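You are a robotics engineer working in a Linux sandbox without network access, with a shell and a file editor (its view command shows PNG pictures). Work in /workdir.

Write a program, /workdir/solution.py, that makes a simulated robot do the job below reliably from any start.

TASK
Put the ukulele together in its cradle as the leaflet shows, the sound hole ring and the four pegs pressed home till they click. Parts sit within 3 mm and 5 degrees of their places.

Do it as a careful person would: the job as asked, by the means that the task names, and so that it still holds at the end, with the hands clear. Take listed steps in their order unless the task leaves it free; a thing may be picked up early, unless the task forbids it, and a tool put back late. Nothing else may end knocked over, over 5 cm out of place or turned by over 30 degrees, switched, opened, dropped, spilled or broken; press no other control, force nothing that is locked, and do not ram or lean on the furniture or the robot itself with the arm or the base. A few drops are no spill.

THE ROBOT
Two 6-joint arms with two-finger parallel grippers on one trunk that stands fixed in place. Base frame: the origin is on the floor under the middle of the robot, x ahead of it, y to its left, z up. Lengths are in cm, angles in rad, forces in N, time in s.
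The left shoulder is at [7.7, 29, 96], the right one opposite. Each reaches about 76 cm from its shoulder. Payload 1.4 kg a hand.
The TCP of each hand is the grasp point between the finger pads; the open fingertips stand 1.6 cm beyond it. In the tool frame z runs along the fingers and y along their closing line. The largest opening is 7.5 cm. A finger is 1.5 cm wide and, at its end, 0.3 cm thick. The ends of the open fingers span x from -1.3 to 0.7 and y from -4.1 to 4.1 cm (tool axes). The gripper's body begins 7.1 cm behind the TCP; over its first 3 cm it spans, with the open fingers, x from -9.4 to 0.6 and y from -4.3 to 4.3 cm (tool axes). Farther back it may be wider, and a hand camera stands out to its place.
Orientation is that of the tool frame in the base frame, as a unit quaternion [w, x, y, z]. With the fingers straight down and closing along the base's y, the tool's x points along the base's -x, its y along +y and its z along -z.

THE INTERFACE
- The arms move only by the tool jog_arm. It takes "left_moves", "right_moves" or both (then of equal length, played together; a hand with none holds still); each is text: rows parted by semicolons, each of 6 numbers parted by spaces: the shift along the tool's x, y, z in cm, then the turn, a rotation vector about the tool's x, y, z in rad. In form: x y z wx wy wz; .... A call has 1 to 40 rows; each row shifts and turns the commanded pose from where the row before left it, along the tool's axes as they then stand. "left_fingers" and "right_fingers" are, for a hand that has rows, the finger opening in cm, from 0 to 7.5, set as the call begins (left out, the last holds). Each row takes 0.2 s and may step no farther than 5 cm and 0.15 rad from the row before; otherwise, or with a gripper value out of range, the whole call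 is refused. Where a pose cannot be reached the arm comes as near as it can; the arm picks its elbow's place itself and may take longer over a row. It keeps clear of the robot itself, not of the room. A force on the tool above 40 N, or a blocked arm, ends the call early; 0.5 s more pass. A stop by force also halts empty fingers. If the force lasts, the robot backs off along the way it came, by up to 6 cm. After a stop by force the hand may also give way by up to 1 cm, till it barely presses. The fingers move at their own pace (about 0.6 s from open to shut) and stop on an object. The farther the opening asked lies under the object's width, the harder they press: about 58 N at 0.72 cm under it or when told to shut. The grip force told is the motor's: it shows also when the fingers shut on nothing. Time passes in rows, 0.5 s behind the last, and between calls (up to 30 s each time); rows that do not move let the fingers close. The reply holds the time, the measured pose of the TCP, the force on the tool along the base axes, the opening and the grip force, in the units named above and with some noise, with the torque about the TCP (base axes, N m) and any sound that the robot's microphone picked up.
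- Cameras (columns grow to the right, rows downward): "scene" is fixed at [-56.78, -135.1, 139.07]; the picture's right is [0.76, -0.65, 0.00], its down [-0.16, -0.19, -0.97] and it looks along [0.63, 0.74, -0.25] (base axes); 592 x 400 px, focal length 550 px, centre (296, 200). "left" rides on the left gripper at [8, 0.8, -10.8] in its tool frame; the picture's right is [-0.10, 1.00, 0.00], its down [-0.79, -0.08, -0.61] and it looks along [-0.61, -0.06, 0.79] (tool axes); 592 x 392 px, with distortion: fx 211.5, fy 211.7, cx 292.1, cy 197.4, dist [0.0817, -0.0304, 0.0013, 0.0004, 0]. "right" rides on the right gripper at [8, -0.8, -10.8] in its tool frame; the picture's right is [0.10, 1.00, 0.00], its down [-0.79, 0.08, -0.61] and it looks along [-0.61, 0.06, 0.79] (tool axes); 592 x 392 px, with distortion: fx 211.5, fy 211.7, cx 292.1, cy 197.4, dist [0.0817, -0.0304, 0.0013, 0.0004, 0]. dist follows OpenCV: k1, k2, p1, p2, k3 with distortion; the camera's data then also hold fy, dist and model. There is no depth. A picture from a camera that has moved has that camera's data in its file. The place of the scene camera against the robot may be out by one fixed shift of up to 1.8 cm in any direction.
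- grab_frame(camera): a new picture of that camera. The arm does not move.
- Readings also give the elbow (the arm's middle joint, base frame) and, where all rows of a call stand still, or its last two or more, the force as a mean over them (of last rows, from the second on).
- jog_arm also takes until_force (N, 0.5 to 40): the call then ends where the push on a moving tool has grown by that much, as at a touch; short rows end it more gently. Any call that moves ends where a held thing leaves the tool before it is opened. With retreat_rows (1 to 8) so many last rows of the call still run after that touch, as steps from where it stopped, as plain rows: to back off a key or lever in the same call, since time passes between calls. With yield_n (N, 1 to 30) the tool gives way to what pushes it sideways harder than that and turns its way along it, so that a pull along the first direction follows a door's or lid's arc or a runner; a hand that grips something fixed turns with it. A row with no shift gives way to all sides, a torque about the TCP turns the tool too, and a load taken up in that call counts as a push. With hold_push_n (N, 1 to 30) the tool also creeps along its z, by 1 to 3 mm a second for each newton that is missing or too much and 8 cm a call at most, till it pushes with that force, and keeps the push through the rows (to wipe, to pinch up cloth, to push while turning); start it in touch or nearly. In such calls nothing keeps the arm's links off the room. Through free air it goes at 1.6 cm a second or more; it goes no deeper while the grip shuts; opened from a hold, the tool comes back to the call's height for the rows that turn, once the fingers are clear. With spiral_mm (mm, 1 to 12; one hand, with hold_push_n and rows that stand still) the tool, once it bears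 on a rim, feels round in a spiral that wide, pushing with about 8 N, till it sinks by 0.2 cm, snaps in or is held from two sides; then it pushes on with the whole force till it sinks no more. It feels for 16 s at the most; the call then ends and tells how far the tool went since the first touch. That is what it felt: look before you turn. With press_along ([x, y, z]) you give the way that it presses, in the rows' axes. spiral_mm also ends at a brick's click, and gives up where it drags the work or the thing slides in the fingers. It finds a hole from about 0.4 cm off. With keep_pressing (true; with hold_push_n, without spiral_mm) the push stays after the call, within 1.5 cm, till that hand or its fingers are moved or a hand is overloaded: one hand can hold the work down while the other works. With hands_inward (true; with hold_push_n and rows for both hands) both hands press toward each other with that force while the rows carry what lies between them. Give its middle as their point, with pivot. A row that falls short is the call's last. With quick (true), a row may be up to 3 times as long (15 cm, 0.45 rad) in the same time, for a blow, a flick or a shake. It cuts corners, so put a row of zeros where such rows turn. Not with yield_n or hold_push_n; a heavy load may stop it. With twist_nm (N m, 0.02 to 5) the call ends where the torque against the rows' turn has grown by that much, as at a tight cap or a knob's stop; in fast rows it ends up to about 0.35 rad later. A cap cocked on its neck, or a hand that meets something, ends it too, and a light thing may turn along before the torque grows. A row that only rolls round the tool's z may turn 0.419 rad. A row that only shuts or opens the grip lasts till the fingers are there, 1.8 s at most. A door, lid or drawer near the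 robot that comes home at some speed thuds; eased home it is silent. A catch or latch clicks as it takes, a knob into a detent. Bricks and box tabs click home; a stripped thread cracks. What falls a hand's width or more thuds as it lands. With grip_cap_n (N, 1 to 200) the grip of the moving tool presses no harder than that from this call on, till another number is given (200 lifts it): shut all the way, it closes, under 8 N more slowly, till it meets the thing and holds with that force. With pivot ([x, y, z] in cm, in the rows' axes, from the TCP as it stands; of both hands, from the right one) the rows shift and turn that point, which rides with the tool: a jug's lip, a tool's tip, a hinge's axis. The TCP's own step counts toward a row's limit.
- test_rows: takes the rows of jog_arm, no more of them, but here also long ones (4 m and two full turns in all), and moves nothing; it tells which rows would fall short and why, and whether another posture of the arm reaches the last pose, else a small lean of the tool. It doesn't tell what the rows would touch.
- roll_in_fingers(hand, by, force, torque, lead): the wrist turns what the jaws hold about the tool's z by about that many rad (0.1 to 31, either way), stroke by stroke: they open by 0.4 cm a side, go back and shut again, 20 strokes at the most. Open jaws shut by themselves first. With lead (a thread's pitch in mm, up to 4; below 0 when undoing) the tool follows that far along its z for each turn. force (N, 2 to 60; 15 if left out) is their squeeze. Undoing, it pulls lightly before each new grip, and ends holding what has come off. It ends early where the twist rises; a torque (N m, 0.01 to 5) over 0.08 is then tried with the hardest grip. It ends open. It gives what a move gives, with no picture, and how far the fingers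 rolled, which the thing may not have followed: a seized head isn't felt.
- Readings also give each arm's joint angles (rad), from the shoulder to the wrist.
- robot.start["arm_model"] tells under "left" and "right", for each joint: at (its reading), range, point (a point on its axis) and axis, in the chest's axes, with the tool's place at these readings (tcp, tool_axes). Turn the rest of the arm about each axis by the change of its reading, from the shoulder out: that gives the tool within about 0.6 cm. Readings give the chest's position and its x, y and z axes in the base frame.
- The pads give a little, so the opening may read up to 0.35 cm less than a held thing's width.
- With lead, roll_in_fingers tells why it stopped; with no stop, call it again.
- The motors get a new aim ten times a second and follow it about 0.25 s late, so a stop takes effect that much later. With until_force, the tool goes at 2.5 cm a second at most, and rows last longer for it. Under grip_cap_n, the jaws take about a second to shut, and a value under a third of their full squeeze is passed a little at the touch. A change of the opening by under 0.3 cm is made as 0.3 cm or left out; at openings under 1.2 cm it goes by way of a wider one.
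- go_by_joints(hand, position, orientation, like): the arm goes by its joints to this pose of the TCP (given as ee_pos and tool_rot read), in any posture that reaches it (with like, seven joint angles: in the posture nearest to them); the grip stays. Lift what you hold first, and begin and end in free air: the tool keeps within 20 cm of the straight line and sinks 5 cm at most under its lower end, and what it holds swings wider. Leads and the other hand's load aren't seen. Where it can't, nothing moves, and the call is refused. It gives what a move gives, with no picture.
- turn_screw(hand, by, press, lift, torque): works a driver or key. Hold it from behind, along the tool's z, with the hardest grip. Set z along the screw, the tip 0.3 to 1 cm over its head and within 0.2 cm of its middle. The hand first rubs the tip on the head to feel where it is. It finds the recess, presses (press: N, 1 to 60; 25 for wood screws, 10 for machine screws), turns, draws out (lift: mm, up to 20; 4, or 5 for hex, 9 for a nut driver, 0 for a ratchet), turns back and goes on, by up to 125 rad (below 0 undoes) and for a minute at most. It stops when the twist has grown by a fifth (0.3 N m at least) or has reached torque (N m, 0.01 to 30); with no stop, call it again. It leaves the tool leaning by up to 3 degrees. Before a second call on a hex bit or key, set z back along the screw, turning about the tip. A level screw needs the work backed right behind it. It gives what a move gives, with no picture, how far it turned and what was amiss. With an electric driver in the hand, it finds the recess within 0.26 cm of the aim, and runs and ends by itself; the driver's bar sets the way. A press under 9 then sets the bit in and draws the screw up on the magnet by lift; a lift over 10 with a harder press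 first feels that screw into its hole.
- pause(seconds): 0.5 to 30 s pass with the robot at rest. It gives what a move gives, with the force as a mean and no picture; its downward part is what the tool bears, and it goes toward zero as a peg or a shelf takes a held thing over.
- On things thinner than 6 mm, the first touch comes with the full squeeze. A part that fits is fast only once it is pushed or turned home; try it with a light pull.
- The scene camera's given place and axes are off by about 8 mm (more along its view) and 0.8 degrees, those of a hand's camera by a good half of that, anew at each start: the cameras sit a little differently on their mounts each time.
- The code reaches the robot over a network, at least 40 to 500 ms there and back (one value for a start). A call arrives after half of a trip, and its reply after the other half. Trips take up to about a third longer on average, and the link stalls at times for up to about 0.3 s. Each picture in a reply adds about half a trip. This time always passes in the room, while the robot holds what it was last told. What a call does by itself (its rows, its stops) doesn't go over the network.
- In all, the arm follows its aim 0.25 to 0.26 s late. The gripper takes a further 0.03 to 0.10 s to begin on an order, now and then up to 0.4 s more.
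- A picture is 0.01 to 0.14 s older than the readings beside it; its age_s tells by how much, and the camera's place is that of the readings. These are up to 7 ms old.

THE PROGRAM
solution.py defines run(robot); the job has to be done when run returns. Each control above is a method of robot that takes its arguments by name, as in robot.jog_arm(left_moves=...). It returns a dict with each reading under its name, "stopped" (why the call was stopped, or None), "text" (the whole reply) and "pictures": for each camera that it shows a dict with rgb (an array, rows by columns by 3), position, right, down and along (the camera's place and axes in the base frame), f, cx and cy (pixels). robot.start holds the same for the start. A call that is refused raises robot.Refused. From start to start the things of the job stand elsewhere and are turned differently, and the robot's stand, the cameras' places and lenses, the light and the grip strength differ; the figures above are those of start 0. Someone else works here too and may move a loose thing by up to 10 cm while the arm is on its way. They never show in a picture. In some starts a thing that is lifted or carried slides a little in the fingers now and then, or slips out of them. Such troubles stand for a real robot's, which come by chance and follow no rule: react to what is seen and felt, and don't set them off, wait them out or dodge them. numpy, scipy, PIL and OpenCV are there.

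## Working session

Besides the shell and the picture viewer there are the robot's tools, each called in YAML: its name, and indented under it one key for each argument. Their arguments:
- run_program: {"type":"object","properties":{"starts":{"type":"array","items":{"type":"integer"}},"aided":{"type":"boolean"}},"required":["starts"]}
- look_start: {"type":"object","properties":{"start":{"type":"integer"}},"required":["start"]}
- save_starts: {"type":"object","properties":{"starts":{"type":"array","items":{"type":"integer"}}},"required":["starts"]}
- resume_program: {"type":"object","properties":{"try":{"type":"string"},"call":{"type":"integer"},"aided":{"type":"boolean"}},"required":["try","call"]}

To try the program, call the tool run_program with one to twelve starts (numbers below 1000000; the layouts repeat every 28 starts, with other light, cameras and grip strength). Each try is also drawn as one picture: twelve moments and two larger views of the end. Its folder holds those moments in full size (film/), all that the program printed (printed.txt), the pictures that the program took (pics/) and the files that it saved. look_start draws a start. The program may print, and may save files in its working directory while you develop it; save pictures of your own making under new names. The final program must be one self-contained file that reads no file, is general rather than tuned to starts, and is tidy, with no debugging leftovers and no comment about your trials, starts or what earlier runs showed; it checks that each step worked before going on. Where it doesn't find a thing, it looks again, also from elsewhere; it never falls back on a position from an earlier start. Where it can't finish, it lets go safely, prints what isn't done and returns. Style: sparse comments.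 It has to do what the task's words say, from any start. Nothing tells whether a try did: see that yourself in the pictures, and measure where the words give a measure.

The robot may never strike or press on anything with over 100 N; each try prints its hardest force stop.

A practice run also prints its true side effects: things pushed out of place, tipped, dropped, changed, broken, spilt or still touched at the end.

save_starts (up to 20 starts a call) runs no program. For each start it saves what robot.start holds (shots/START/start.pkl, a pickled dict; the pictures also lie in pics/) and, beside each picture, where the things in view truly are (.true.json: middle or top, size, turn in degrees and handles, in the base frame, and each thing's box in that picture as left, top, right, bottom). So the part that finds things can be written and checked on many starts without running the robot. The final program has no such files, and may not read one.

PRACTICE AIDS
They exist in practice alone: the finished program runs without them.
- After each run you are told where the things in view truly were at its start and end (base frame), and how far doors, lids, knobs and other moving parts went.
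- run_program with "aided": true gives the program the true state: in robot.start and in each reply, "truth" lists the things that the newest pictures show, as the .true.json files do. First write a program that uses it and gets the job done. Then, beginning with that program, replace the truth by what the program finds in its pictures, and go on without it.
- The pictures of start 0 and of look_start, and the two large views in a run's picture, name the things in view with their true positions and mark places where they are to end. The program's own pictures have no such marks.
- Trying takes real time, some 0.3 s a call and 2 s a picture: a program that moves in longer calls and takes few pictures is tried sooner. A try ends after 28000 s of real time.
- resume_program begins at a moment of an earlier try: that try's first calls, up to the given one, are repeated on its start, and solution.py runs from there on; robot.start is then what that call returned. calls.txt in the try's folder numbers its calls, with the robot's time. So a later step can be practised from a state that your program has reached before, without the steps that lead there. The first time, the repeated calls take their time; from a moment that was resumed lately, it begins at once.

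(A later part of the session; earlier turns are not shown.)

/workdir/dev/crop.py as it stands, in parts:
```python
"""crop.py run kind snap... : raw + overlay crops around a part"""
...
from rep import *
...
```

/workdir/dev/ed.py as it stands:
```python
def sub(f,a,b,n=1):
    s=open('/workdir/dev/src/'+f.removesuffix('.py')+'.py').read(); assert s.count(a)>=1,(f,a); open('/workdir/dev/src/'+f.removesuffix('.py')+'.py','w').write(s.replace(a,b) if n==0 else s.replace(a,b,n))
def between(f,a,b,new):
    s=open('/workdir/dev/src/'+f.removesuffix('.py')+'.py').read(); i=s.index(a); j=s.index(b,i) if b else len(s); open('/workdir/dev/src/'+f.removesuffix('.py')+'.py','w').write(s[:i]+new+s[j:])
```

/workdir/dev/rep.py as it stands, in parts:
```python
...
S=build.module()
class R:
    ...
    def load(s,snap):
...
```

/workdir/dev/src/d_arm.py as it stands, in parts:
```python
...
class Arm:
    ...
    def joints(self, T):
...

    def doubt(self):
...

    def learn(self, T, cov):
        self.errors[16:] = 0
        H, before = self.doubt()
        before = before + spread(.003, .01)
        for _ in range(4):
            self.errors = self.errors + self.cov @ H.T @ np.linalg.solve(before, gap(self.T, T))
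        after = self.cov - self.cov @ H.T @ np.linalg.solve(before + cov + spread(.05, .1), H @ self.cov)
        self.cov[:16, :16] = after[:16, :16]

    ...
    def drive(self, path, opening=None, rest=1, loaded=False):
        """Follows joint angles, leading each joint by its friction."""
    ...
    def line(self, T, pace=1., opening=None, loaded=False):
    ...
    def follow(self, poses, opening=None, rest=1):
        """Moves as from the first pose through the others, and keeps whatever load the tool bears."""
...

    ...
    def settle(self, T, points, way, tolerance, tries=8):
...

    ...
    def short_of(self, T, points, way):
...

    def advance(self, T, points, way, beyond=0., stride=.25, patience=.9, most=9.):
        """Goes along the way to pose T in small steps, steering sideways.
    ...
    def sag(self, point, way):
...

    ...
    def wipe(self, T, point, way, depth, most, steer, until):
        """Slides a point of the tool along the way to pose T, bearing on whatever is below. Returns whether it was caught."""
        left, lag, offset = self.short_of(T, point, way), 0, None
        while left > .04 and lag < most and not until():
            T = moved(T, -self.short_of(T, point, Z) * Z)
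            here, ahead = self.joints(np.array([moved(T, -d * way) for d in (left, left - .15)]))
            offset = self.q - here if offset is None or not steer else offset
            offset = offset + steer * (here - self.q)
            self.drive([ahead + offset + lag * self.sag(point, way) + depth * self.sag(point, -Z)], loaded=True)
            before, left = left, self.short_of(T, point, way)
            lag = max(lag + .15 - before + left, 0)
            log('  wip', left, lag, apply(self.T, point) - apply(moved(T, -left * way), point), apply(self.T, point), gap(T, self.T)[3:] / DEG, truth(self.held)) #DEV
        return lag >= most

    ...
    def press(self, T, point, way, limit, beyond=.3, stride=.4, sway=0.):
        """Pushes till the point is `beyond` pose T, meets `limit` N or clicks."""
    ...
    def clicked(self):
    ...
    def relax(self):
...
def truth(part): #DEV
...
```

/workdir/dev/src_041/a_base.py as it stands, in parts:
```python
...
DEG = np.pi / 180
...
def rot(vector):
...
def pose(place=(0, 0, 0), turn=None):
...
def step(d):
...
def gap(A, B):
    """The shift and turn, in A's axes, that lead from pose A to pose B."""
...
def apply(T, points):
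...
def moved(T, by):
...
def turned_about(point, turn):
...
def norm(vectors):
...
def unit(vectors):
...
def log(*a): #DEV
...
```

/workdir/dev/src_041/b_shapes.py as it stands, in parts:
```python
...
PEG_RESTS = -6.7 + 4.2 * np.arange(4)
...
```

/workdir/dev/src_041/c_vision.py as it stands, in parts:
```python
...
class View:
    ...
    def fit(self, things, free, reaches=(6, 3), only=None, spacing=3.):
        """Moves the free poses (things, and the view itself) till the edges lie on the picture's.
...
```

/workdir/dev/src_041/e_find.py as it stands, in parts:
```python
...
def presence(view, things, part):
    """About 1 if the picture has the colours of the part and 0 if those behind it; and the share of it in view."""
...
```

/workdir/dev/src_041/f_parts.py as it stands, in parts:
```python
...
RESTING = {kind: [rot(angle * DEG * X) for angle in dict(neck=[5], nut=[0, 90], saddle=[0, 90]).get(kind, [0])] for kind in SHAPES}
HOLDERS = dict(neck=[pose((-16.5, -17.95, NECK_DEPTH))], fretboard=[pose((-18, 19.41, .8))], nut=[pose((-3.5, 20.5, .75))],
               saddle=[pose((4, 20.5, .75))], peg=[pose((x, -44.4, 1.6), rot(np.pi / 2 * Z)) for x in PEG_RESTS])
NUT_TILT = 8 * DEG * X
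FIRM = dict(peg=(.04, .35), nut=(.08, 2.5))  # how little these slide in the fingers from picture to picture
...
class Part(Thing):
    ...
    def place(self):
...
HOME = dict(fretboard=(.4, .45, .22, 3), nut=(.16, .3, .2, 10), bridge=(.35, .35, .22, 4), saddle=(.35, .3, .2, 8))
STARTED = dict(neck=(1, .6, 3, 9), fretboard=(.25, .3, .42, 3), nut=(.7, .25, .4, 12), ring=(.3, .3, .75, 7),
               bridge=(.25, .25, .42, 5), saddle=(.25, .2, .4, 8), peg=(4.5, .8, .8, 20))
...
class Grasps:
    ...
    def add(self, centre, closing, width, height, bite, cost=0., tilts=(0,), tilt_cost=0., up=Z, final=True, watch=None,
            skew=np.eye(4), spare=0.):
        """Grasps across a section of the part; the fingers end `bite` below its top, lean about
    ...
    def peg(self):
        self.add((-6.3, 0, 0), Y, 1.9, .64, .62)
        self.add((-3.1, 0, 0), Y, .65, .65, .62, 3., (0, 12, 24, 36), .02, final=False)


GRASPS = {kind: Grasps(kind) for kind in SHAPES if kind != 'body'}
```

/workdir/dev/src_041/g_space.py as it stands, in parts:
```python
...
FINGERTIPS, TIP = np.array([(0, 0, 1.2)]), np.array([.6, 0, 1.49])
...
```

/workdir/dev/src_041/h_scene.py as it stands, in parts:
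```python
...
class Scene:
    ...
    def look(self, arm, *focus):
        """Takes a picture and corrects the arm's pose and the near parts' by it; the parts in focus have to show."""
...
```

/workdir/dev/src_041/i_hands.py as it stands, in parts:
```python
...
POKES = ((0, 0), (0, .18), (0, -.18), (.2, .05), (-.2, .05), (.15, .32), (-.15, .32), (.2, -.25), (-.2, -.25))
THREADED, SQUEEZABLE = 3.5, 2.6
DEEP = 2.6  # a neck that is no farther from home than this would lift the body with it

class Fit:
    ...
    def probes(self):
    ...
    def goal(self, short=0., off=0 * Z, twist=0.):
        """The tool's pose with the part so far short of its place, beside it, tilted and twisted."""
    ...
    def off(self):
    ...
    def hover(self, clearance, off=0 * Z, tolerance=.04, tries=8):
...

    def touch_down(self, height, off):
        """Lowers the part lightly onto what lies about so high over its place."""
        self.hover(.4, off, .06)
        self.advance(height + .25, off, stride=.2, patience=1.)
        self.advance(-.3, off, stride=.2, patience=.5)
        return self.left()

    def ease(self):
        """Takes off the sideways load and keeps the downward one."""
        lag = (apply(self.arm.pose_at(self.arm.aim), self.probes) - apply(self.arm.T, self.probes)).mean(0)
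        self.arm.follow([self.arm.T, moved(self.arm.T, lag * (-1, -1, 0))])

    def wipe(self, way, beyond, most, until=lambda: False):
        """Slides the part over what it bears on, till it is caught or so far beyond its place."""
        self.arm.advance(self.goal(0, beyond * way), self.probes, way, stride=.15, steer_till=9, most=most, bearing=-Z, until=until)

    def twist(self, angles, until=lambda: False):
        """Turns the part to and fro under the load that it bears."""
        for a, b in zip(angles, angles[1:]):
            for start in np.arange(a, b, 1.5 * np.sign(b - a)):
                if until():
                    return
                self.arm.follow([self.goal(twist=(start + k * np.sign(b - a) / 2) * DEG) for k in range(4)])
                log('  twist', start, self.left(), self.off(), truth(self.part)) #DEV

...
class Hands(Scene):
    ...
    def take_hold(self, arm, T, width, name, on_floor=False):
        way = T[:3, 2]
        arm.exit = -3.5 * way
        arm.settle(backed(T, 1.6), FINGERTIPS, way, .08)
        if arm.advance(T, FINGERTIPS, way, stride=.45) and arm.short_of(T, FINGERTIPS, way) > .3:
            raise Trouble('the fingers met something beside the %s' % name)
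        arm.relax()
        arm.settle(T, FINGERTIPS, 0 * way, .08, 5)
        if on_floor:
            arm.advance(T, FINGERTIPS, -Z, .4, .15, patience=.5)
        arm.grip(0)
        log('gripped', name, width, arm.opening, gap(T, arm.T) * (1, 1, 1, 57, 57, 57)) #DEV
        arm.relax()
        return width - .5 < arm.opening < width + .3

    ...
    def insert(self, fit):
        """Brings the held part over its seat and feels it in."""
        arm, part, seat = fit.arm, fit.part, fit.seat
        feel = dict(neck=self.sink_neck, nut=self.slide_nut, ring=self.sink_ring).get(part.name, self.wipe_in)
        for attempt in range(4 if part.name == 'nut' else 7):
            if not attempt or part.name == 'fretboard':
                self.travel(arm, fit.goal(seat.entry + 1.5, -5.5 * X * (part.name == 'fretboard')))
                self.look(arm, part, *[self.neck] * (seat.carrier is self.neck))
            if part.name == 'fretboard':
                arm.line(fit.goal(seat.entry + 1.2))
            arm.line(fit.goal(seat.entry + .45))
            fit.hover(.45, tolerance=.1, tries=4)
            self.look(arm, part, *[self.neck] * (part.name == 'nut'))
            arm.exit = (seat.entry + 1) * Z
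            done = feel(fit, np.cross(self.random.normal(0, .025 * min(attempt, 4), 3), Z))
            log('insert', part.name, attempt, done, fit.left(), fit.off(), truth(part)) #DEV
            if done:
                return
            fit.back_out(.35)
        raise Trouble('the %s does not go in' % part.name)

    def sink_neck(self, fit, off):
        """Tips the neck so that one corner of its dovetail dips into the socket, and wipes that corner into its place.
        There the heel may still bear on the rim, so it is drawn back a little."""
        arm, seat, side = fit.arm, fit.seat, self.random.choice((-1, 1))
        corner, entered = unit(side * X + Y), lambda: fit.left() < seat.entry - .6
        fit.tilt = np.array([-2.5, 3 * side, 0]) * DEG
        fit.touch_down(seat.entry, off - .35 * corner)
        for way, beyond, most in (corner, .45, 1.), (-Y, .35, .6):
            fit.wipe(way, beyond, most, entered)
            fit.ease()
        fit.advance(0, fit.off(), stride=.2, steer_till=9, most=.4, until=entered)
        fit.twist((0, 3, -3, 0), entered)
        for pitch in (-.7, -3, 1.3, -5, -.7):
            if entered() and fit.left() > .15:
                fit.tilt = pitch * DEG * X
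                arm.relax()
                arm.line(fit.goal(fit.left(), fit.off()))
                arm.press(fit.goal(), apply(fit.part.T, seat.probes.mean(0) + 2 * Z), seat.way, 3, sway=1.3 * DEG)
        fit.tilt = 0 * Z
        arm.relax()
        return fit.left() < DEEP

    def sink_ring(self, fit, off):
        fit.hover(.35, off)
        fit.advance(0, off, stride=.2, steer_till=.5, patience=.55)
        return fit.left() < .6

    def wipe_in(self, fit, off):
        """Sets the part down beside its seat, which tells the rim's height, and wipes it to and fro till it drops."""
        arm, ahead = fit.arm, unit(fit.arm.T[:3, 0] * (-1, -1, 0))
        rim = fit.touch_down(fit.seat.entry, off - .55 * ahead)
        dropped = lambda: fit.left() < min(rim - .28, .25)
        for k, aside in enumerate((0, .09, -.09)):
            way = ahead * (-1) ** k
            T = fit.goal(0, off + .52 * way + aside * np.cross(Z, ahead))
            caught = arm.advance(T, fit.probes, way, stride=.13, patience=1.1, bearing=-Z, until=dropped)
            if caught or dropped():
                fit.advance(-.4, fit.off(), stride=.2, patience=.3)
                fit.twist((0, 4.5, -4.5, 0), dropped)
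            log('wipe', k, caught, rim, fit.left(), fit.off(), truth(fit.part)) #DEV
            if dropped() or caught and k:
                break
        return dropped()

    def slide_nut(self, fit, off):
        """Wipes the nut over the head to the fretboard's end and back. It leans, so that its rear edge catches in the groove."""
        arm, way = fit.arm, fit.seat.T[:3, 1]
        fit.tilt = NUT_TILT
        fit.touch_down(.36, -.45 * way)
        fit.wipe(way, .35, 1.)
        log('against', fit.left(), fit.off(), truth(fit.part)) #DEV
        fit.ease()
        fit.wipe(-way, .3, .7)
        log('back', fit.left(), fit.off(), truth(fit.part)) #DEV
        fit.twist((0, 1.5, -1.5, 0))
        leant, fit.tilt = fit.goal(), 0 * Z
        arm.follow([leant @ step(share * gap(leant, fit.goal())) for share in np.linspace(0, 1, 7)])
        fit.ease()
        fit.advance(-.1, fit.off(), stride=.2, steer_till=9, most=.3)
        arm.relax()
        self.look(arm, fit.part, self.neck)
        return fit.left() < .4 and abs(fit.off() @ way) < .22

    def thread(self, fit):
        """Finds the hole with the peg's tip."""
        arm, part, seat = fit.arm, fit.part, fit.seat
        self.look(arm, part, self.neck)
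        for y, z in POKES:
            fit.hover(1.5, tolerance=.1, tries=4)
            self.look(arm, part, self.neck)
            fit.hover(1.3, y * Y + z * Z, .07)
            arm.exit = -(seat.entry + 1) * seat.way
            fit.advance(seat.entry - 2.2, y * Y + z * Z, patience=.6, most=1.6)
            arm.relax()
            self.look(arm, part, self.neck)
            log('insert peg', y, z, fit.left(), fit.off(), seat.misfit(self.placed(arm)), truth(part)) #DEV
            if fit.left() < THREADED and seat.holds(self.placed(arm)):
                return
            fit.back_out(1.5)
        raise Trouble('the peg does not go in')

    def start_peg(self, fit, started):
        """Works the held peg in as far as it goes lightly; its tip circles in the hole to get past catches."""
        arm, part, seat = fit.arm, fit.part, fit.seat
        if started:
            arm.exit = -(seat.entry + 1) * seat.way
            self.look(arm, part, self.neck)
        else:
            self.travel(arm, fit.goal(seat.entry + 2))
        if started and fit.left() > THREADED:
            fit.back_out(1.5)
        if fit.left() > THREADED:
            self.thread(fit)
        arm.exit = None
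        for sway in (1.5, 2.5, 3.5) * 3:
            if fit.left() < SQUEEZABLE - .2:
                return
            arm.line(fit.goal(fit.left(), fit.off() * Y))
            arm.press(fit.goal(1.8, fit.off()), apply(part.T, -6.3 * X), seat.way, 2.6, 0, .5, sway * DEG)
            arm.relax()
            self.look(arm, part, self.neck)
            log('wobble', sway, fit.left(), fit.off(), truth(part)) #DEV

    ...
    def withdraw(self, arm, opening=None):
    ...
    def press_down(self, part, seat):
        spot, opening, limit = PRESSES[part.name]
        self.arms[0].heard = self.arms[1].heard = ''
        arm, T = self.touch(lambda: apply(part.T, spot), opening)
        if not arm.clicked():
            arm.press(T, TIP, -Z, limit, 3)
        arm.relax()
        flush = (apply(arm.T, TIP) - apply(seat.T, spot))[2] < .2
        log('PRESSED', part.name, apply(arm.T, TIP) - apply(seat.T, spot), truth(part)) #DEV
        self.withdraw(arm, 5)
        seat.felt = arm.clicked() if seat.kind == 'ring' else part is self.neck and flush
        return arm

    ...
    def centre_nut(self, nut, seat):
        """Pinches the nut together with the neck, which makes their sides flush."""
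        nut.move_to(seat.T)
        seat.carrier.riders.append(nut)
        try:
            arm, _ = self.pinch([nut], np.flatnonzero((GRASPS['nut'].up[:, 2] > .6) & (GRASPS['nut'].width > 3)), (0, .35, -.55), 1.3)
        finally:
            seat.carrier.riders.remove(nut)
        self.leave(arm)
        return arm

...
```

```bash
cd /workdir/dev; cat > /tmp/e.py <<'E'
from ed import sub, between
sub('d_arm','''        left, lag, offset = self.short_of(T, point, way), 0, None
        while left > .04 and lag < most and not until():
            T = moved(T, -self.short_of(T, point, Z) * Z)
            here, ahead = self.joints(np.array([moved(T, -d * way) for d in (left, left - .15)]))
            offset = self.q - here if offset is None or not steer else offset
            offset = offset + steer * (here - self.q)
            self.drive([ahead + offset + lag * self.sag(point, way) + depth * self.sag(point, -Z)], loaded=True)
            before, left = left, self.short_of(T, point, way)
            lag = max(lag + .15 - before + left, 0)
            log('  wip', left, lag, apply(self.T, point) - apply(moved(T, -left * way), point),''','''        line = lambda left: self.joints(moved(T, -left * way - self.short_of(T, point, Z) * Z))
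        left, lag = self.short_of(T, point, way), 0
        offset = self.q - line(left)
        while left > .04 and lag < most and not until():
            offset = offset + steer * (line(left) - self.q)
            self.drive([line(left - .15) + offset + lag * self.sag(point, way) + depth * self.sag(point, -Z)], loaded=True)
            before, left = left, self.short_of(T, point, way)
            lag = max(lag + .15 - before + left, 0)
            log('  wip', left, lag, apply(self.T, point) - apply(moved(T, -left * way), point),''')
between('i_hands','    def touch_down(self','    def twist(self','''    def touch_down(self, height, off):
        """Lowers the part lightly onto what lies about so high over its place."""
        self.hover(.4 + 2 * norm(self.tilt), off, .06)
        self.advance(height + .25 + 2 * norm(self.tilt), off, stride=.2, patience=1.)
        self.advance(-.3, off, stride=.2, patience=.4, most=.6)
        self.bear()
        return self.left()

    def bear(self, depth=LIGHT):
        self.arm.bear(self.probes.mean(0), depth)

    def wipe(self, way, beyond, most, until=lambda: False, off=0 * Z, steer=.7):
        """Slides the part over what it bears on, till it is caught or so far beyond its place."""
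        return self.arm.wipe(self.goal(0, off + beyond * way), self.probes.mean(0), way, LIGHT, most, steer, until)

    def tip(self, tilt):
        """Changes the part's tilt while it bears on its seat."""
        before, turn, self.tilt = self.goal(), norm(tilt - self.tilt), tilt
        self.bear()
        if turn:
            self.arm.follow([before @ step(share * gap(before, self.goal())) for share in np.linspace(0, 1, 2 + int(turn / .025))])
            self.bear()

''')
sub('i_hands','''DEEP = 2.6''','''LIGHT, FIRMER = .35, .6  # loads for feeling, as the cm by which they would bend the arm
DIPS = dict(ring=8 * DEG, saddle=5 * DEG)
DEEP = 2.6''')
between('i_hands','''        fit.touch_down(seat.entry, off - .35 * corner)''','''        fit.twist((0, 3, -3, 0), entered)''','''        fit.touch_down(seat.entry, off - .35 * corner)
        for way, beyond, most in (corner, .45, 1.), (-Y, .35, .6):
            fit.wipe(way, beyond, most, entered, steer=0)
            fit.bear(FIRMER)
''')
between('i_hands','    def sink_ring(','    def thread(','''    def wipe_in(self, fit, off):
        """Sets the part down beside its seat, which tells the rim's height, and wipes it to and fro till it drops.
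        One that goes into a hollow dips its leading edge."""
        kind, entry = fit.seat.kind, fit.seat.entry
        ahead = fit.seat.T[:3, 0] if kind == 'saddle' else unit(fit.arm.T[:3, 0] * (-1, -1, 0))
        across = np.cross(Z, ahead)
        fit.tilt = dip = DIPS.get(kind, 0) * across
        rim = fit.touch_down(entry, off - .55 * ahead)
        dropped = lambda: fit.left() < min(entry if kind in DIPS else rim, entry) - .26
        for k, (side, aside) in enumerate(((1, 0), (-1, .09), (1, -.09))):
            if k:
                fit.tip(side * dip)
            caught = fit.wipe(side * ahead, .52, 1., dropped, off + aside * across, .7 * (kind != 'ring'))
            log('caught', caught, fit.left(), fit.off(), truth(fit.part)) #DEV
            if caught or dropped():
                fit.tip(0 * Z)
                fit.bear(FIRMER)
                fit.twist((0, 4.5, -4.5, 0), dropped)
            log('wipe', k, caught, rim, fit.left(), fit.off(), truth(fit.part)) #DEV
            if dropped() or caught and k:
                break
        fit.tilt = 0 * Z
        return dropped()

    def slide_nut(self, fit, off):
        """Wipes the nut over the head to the fretboard's end and back. It leans, so that its rear edge catches in the groove."""
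        arm, way = fit.arm, fit.seat.T[:3, 1]
        fit.tilt = NUT_TILT
        fit.touch_down(.2, -.45 * way)
        fit.wipe(way, .35, 1.)
        log('against', fit.left(), fit.off(), truth(fit.part)) #DEV
        fit.bear()
        fit.twist((0, 1.5, -1.5, 0))
        fit.wipe(-way, .3, .6)
        log('back', fit.left(), fit.off(), truth(fit.part)) #DEV
        fit.tip(0 * Z)
        arm.relax()
        self.look(arm, fit.part, self.neck)
        return fit.left() < .4 and (abs(fit.off()[:2]) < (.6, .22)).all()

''')
sub('i_hands',', ring=self.sink_ring)',')')
sub('i_hands',"range(4 if part.name == 'nut' else 7)","range(4)")
sub('i_hands','''        arm.settle(T, FINGERTIPS, 0 * way, .08, 5)
''','''        arm.settle(T, FINGERTIPS, 0 * way, .08, 10)
''')
sub('i_hands','''        if not arm.clicked():
            arm.press(T, TIP, -Z, limit, 3)
        arm.relax()
        flush = (apply(arm.T, TIP) - apply(seat.T, spot))[2] < .2
        log('PRESSED', part.name, apply(arm.T, TIP) - apply(seat.T, spot), truth(part)) #DEV
        self.withdraw(arm, 5)
        seat.felt = arm.clicked() if seat.kind == 'ring' else part is self.neck and flush
''','''        flush = part is self.neck and (apply(arm.T, TIP) - apply(seat.T, spot))[2] < .2
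        log('PRESSED', part.name, apply(arm.T, TIP) - apply(seat.T, spot), truth(part)) #DEV
        if not flush and not arm.clicked():
            arm.press(T, TIP, -Z, limit, 3)
        self.withdraw(arm, 5)
        seat.felt = arm.clicked() if seat.kind == 'ring' else flush
''')
# pegs
sub('i_hands','THREADED, SQUEEZABLE = 3.5, 2.6','THREADED, SQUEEZABLE = 3.5, 3.1')
sub('i_hands','''        for sway in (1.5, 2.5, 3.5) * 3:
            if fit.left() < SQUEEZABLE - .2:
                return
            arm.line(fit.goal(fit.left(), fit.off() * Y))
            arm.press(fit.goal(1.8, fit.off()),''','''        for sway in (1.5, 2.5, 3.5, 2.5):
            if fit.left() < SQUEEZABLE - (.7 if started else .05):
                return
            arm.line(fit.goal(fit.left(), fit.off() * Y))
            arm.press(fit.goal(1.8, fit.off() * Y),''')
sub('i_hands',"(0, .35, -.55), 1.3)","(0, .35, -.55), 1.9)")
sub('f_parts',"nut=(.7, .25, .4, 12)","nut=(1.6, .25, .4, 12)")
# tipped pegs
sub('f_parts','''               saddle=[pose((4, 20.5, .75))], peg=[pose((x, -44.4, 1.6), rot(np.pi / 2 * Z)) for x in PEG_RESTS])
''','''               saddle=[pose((4, 20.5, .75))], peg=[pose((x, -44.4, 1.6), rot(np.pi / 2 * Z)) @ T for T in PEG_LIES for x in PEG_RESTS])
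''')
sub('f_parts','''HOLDERS = dict(''','''# A peg lies on its rest, or its button has slid off to one side.
PEG_LIES = [np.eye(4)] + [turned_about(-1.2 * X, rot(side * 8 * DEG * Z) @ rot(-6 * DEG * Y) @ rot(side * 72 * DEG * X)) for side in (-1, 1)]
HOLDERS = dict(''')
sub('f_parts','''        self.add((-3.1, 0, 0), Y, .65, .65, .62, 3., (0, 12, 24, 36), .02, final=False)
''','''        self.add((-3.1, 0, 0), Y, .65, .65, .62, 3., (0, 12, 24, 36), .02, final=False)
        for up in (Y, -Y):
            self.add((-6.3, 0, 0), Z, .63, 1.9, .55, 1., (0, 12), up=up, final=False)
''')
E
PYTHONPATH=. python /tmp/e.py; H=70 python crop.py 041_start18 peg 126 128 >/dev/null; python - <<'E'
import sys; sys.path.insert(0,'/workdir/dev')
from rep import *
r=R('041_start18')
for sn in (125,126,128):
    job,arm,v,d=r.load(sn)
    things=job.things(arm)
    pegs=[p for p in job.parts if p.name=='peg' and p.found]
    v.fit(things,[v],(6,3,2),job.fixtures)
    for p in pegs:
        if p.place[0]>0: continue
        out=[]
        for T in S.HOLDERS['peg']:
            if np.linalg.norm(T[:3,3]-p.T[:3,3])>2: continue
            T0=p.T; p.T=T; p.cov=p.doubt(.15,6)
            sh=v.fit(things,[p],(6,3,2),[p],2)[p]
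            print(sn,np.round(T[:3,3],1),np.round(sh,2),np.round(S.gap(T,p.T)*(1,1,1,57,57,57),2),np.round(S.presence(v,things,p),2), np.round(S.apply(p.T,(-6.3,0,0)),2)); p.T=T0
E
```

```text
125 [ -2.5 -44.4   1.6] [ 0.37 78.  ] [ 0.03 -0.05  0.31  2.51 -4.68 -1.83] [0.6  0.95] [ -2.66 -50.65   1.4 ]
125 [ -2.3 -44.4   1.7] [ 0.72 75.  ] [ 0.04 -0.12  0.1   7.46  1.19 -2.4 ] [0.94 0.94] [ -3.47 -50.54   1.02]
125 [ -2.7 -44.4   1.7] [ 0.31 69.8 ] [ 0.07 -0.06  0.2  -2.15 -3.96 -1.58] [0.29 0.9 ] [ -2.06 -50.57   1.11]
125 [ -6.7 -44.4   1.6] [ 0.42 80.4 ] [ 0.1  -0.15  0.01  1.75  1.32 -3.34] [0.54 1.  ] [ -6.92 -50.59   1.76]
125 [ -6.5 -44.4   1.7] [ 0.8 87. ] [ 0.05 -0.07 -0.04  9.22  3.25 -0.75] [0.88 1.  ] [ -7.7  -50.53   1.19]
125 [ -6.9 -44.4   1.7] [ 0.31 87.8 ] [ 0.01 -0.02  0.26 -1.28 -6.12 -0.69] [0.48 1.  ] [ -6.41 -50.63   0.99]
126 [ -2.5 -44.4   1.6] [ 0.36 80.8 ] [-0.08 -0.05  0.22 -2.24 -4.17  0.48] [0.48 0.94] [ -2.39 -50.76   1.36]
126 [ -2.3 -44.4   1.7] [ 0.77 70.2 ] [ 0.02 -0.28 -0.06  8.58  2.63 -3.87] [0.89 0.92] [ -3.49 -50.54   1.04]
126 [ -2.7 -44.4   1.7] [ 0.32 69.6 ] [-0.02 -0.05 -0.44  1.3   5.06 -0.27] [0.24 0.85] [ -1.68 -50.6    1.08]
126 [ -6.7 -44.4   1.6] [ 0.47 81.8 ] [ 0.05 -0.12  0.16  1.55  0.   -1.91] [0.47 1.  ] [ -6.79 -50.65   1.76]
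126 [ -6.5 -44.4   1.7] [ 0.78 86.  ] [ 0.02 -0.14 -0.04 10.29  3.21 -1.46] [0.88 1.  ] [ -7.7  -50.56   1.18]
126 [ -6.9 -44.4   1.7] [ 0.47 70.8 ] [ 0.06 -0.08  0.22  6.6  -5.33 -2.17] [0.45 1.  ] [ -6.4  -50.59   1.15]
128 [ -2.5 -44.4   1.6] [ 0.4 83.8] [ 0.05 -0.1  -0.01 -0.42  1.   -2.39] [0.46 1.  ] [ -2.66 -50.65   1.7 ]
128 [ -2.3 -44.4   1.7] [ 0.8 87. ] [-0.03 -0.07 -0.04 10.77  3.13 -1.44] [0.83 1.  ] [ -3.53 -50.6    1.11]
128 [ -2.7 -44.4   1.7] [ 0.39 84.2 ] [-0.01 -0.18  0.18  2.85 -5.23 -2.81] [0.45 1.  ] [ -2.21 -50.66   1.09]
```

```bash
cd /workdir/dev; ls; wc -l src/*.py; cat cfg.txt; cat build.py
```

```text
__pycache__
_all.py
b_shapes_0.bak
ba.py
build.py
cfg.txt
common.py
crop.py
e1.py
e2.py
ed.py
fing.py
fitfing.py
fitpar.py
kin1.py
l.sh
layouts.py
lg.sh
m.jpg
m.png
m2.png
mont.py
ortho.py
ov
pts.py
rep.py
rows.pkl
run_a.py
run_c.py
run_fing.py
run_parts.py
run_rep.py
run_survey.py
s.sh
src
src_036
src_037
src_039
src_040
src_041
src_ctx6
surv.py
sv.pkl
t1.py
t10.py
t11.py
t12.py
t13.py
t14.py
t15.py
t16.py
t17.py
t18.py
t19.py
t2.py
t20.py
t21.py
t22.py
t23.py
t24.py
t25.py
t26.py
t27.py
t28.py
t29.py
t3.py
t4.py
t5.py
t6.py
t7.py
t8.py
t9.py
tab.py
views.pkl
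views2.pkl
viz.py
x1.py
xlib.py
    80 src/a_base.py
   270 src/b_shapes.py
   193 src/c_vision.py
   298 src/d_arm.py
   124 src/e_find.py
   193 src/f_parts.py
   209 src/g_space.py
   299 src/h_scene.py
   450 src/i_hands.py
   272 src/j_job.py
  2388 total
{'all':dict(also=('neck',),troubles=7)}
import re,glob,sys,types
def source(upto=None,strip=True):
    fs=[f for f in sorted(glob.glob('/workdir/dev/src/*.py')) if upto is None or f.split('/')[-1][0]<=upto]
    s='\n\n'.join(open(f).read() for f in fs)
    return re.sub(r'\bv\((-?[\d.]+)\)',r'\1',s) if strip else s
def module(upto=None):
    m=types.ModuleType('S'); s=source(upto); open('/workdir/dev/_all.py','w').write(s); exec(compile(s,'/workdir/dev/_all.py','exec'),m.__dict__); return m
if __name__=='__main__':
    s=source()
    if '--final' in sys.argv: sys.argv.remove('--final'); s=re.sub(r'\n{4,}','\n\n\n',''.join(l for l in s.splitlines(True) if '#DEV' not in l)).rstrip()+'\n'
    if len(sys.argv)>1: s+='\n\n'+'\n'.join(open(f).read() for f in sys.argv[1:])
    open('/workdir/solution.py','w').write(s); compile(s,'s','exec')
```

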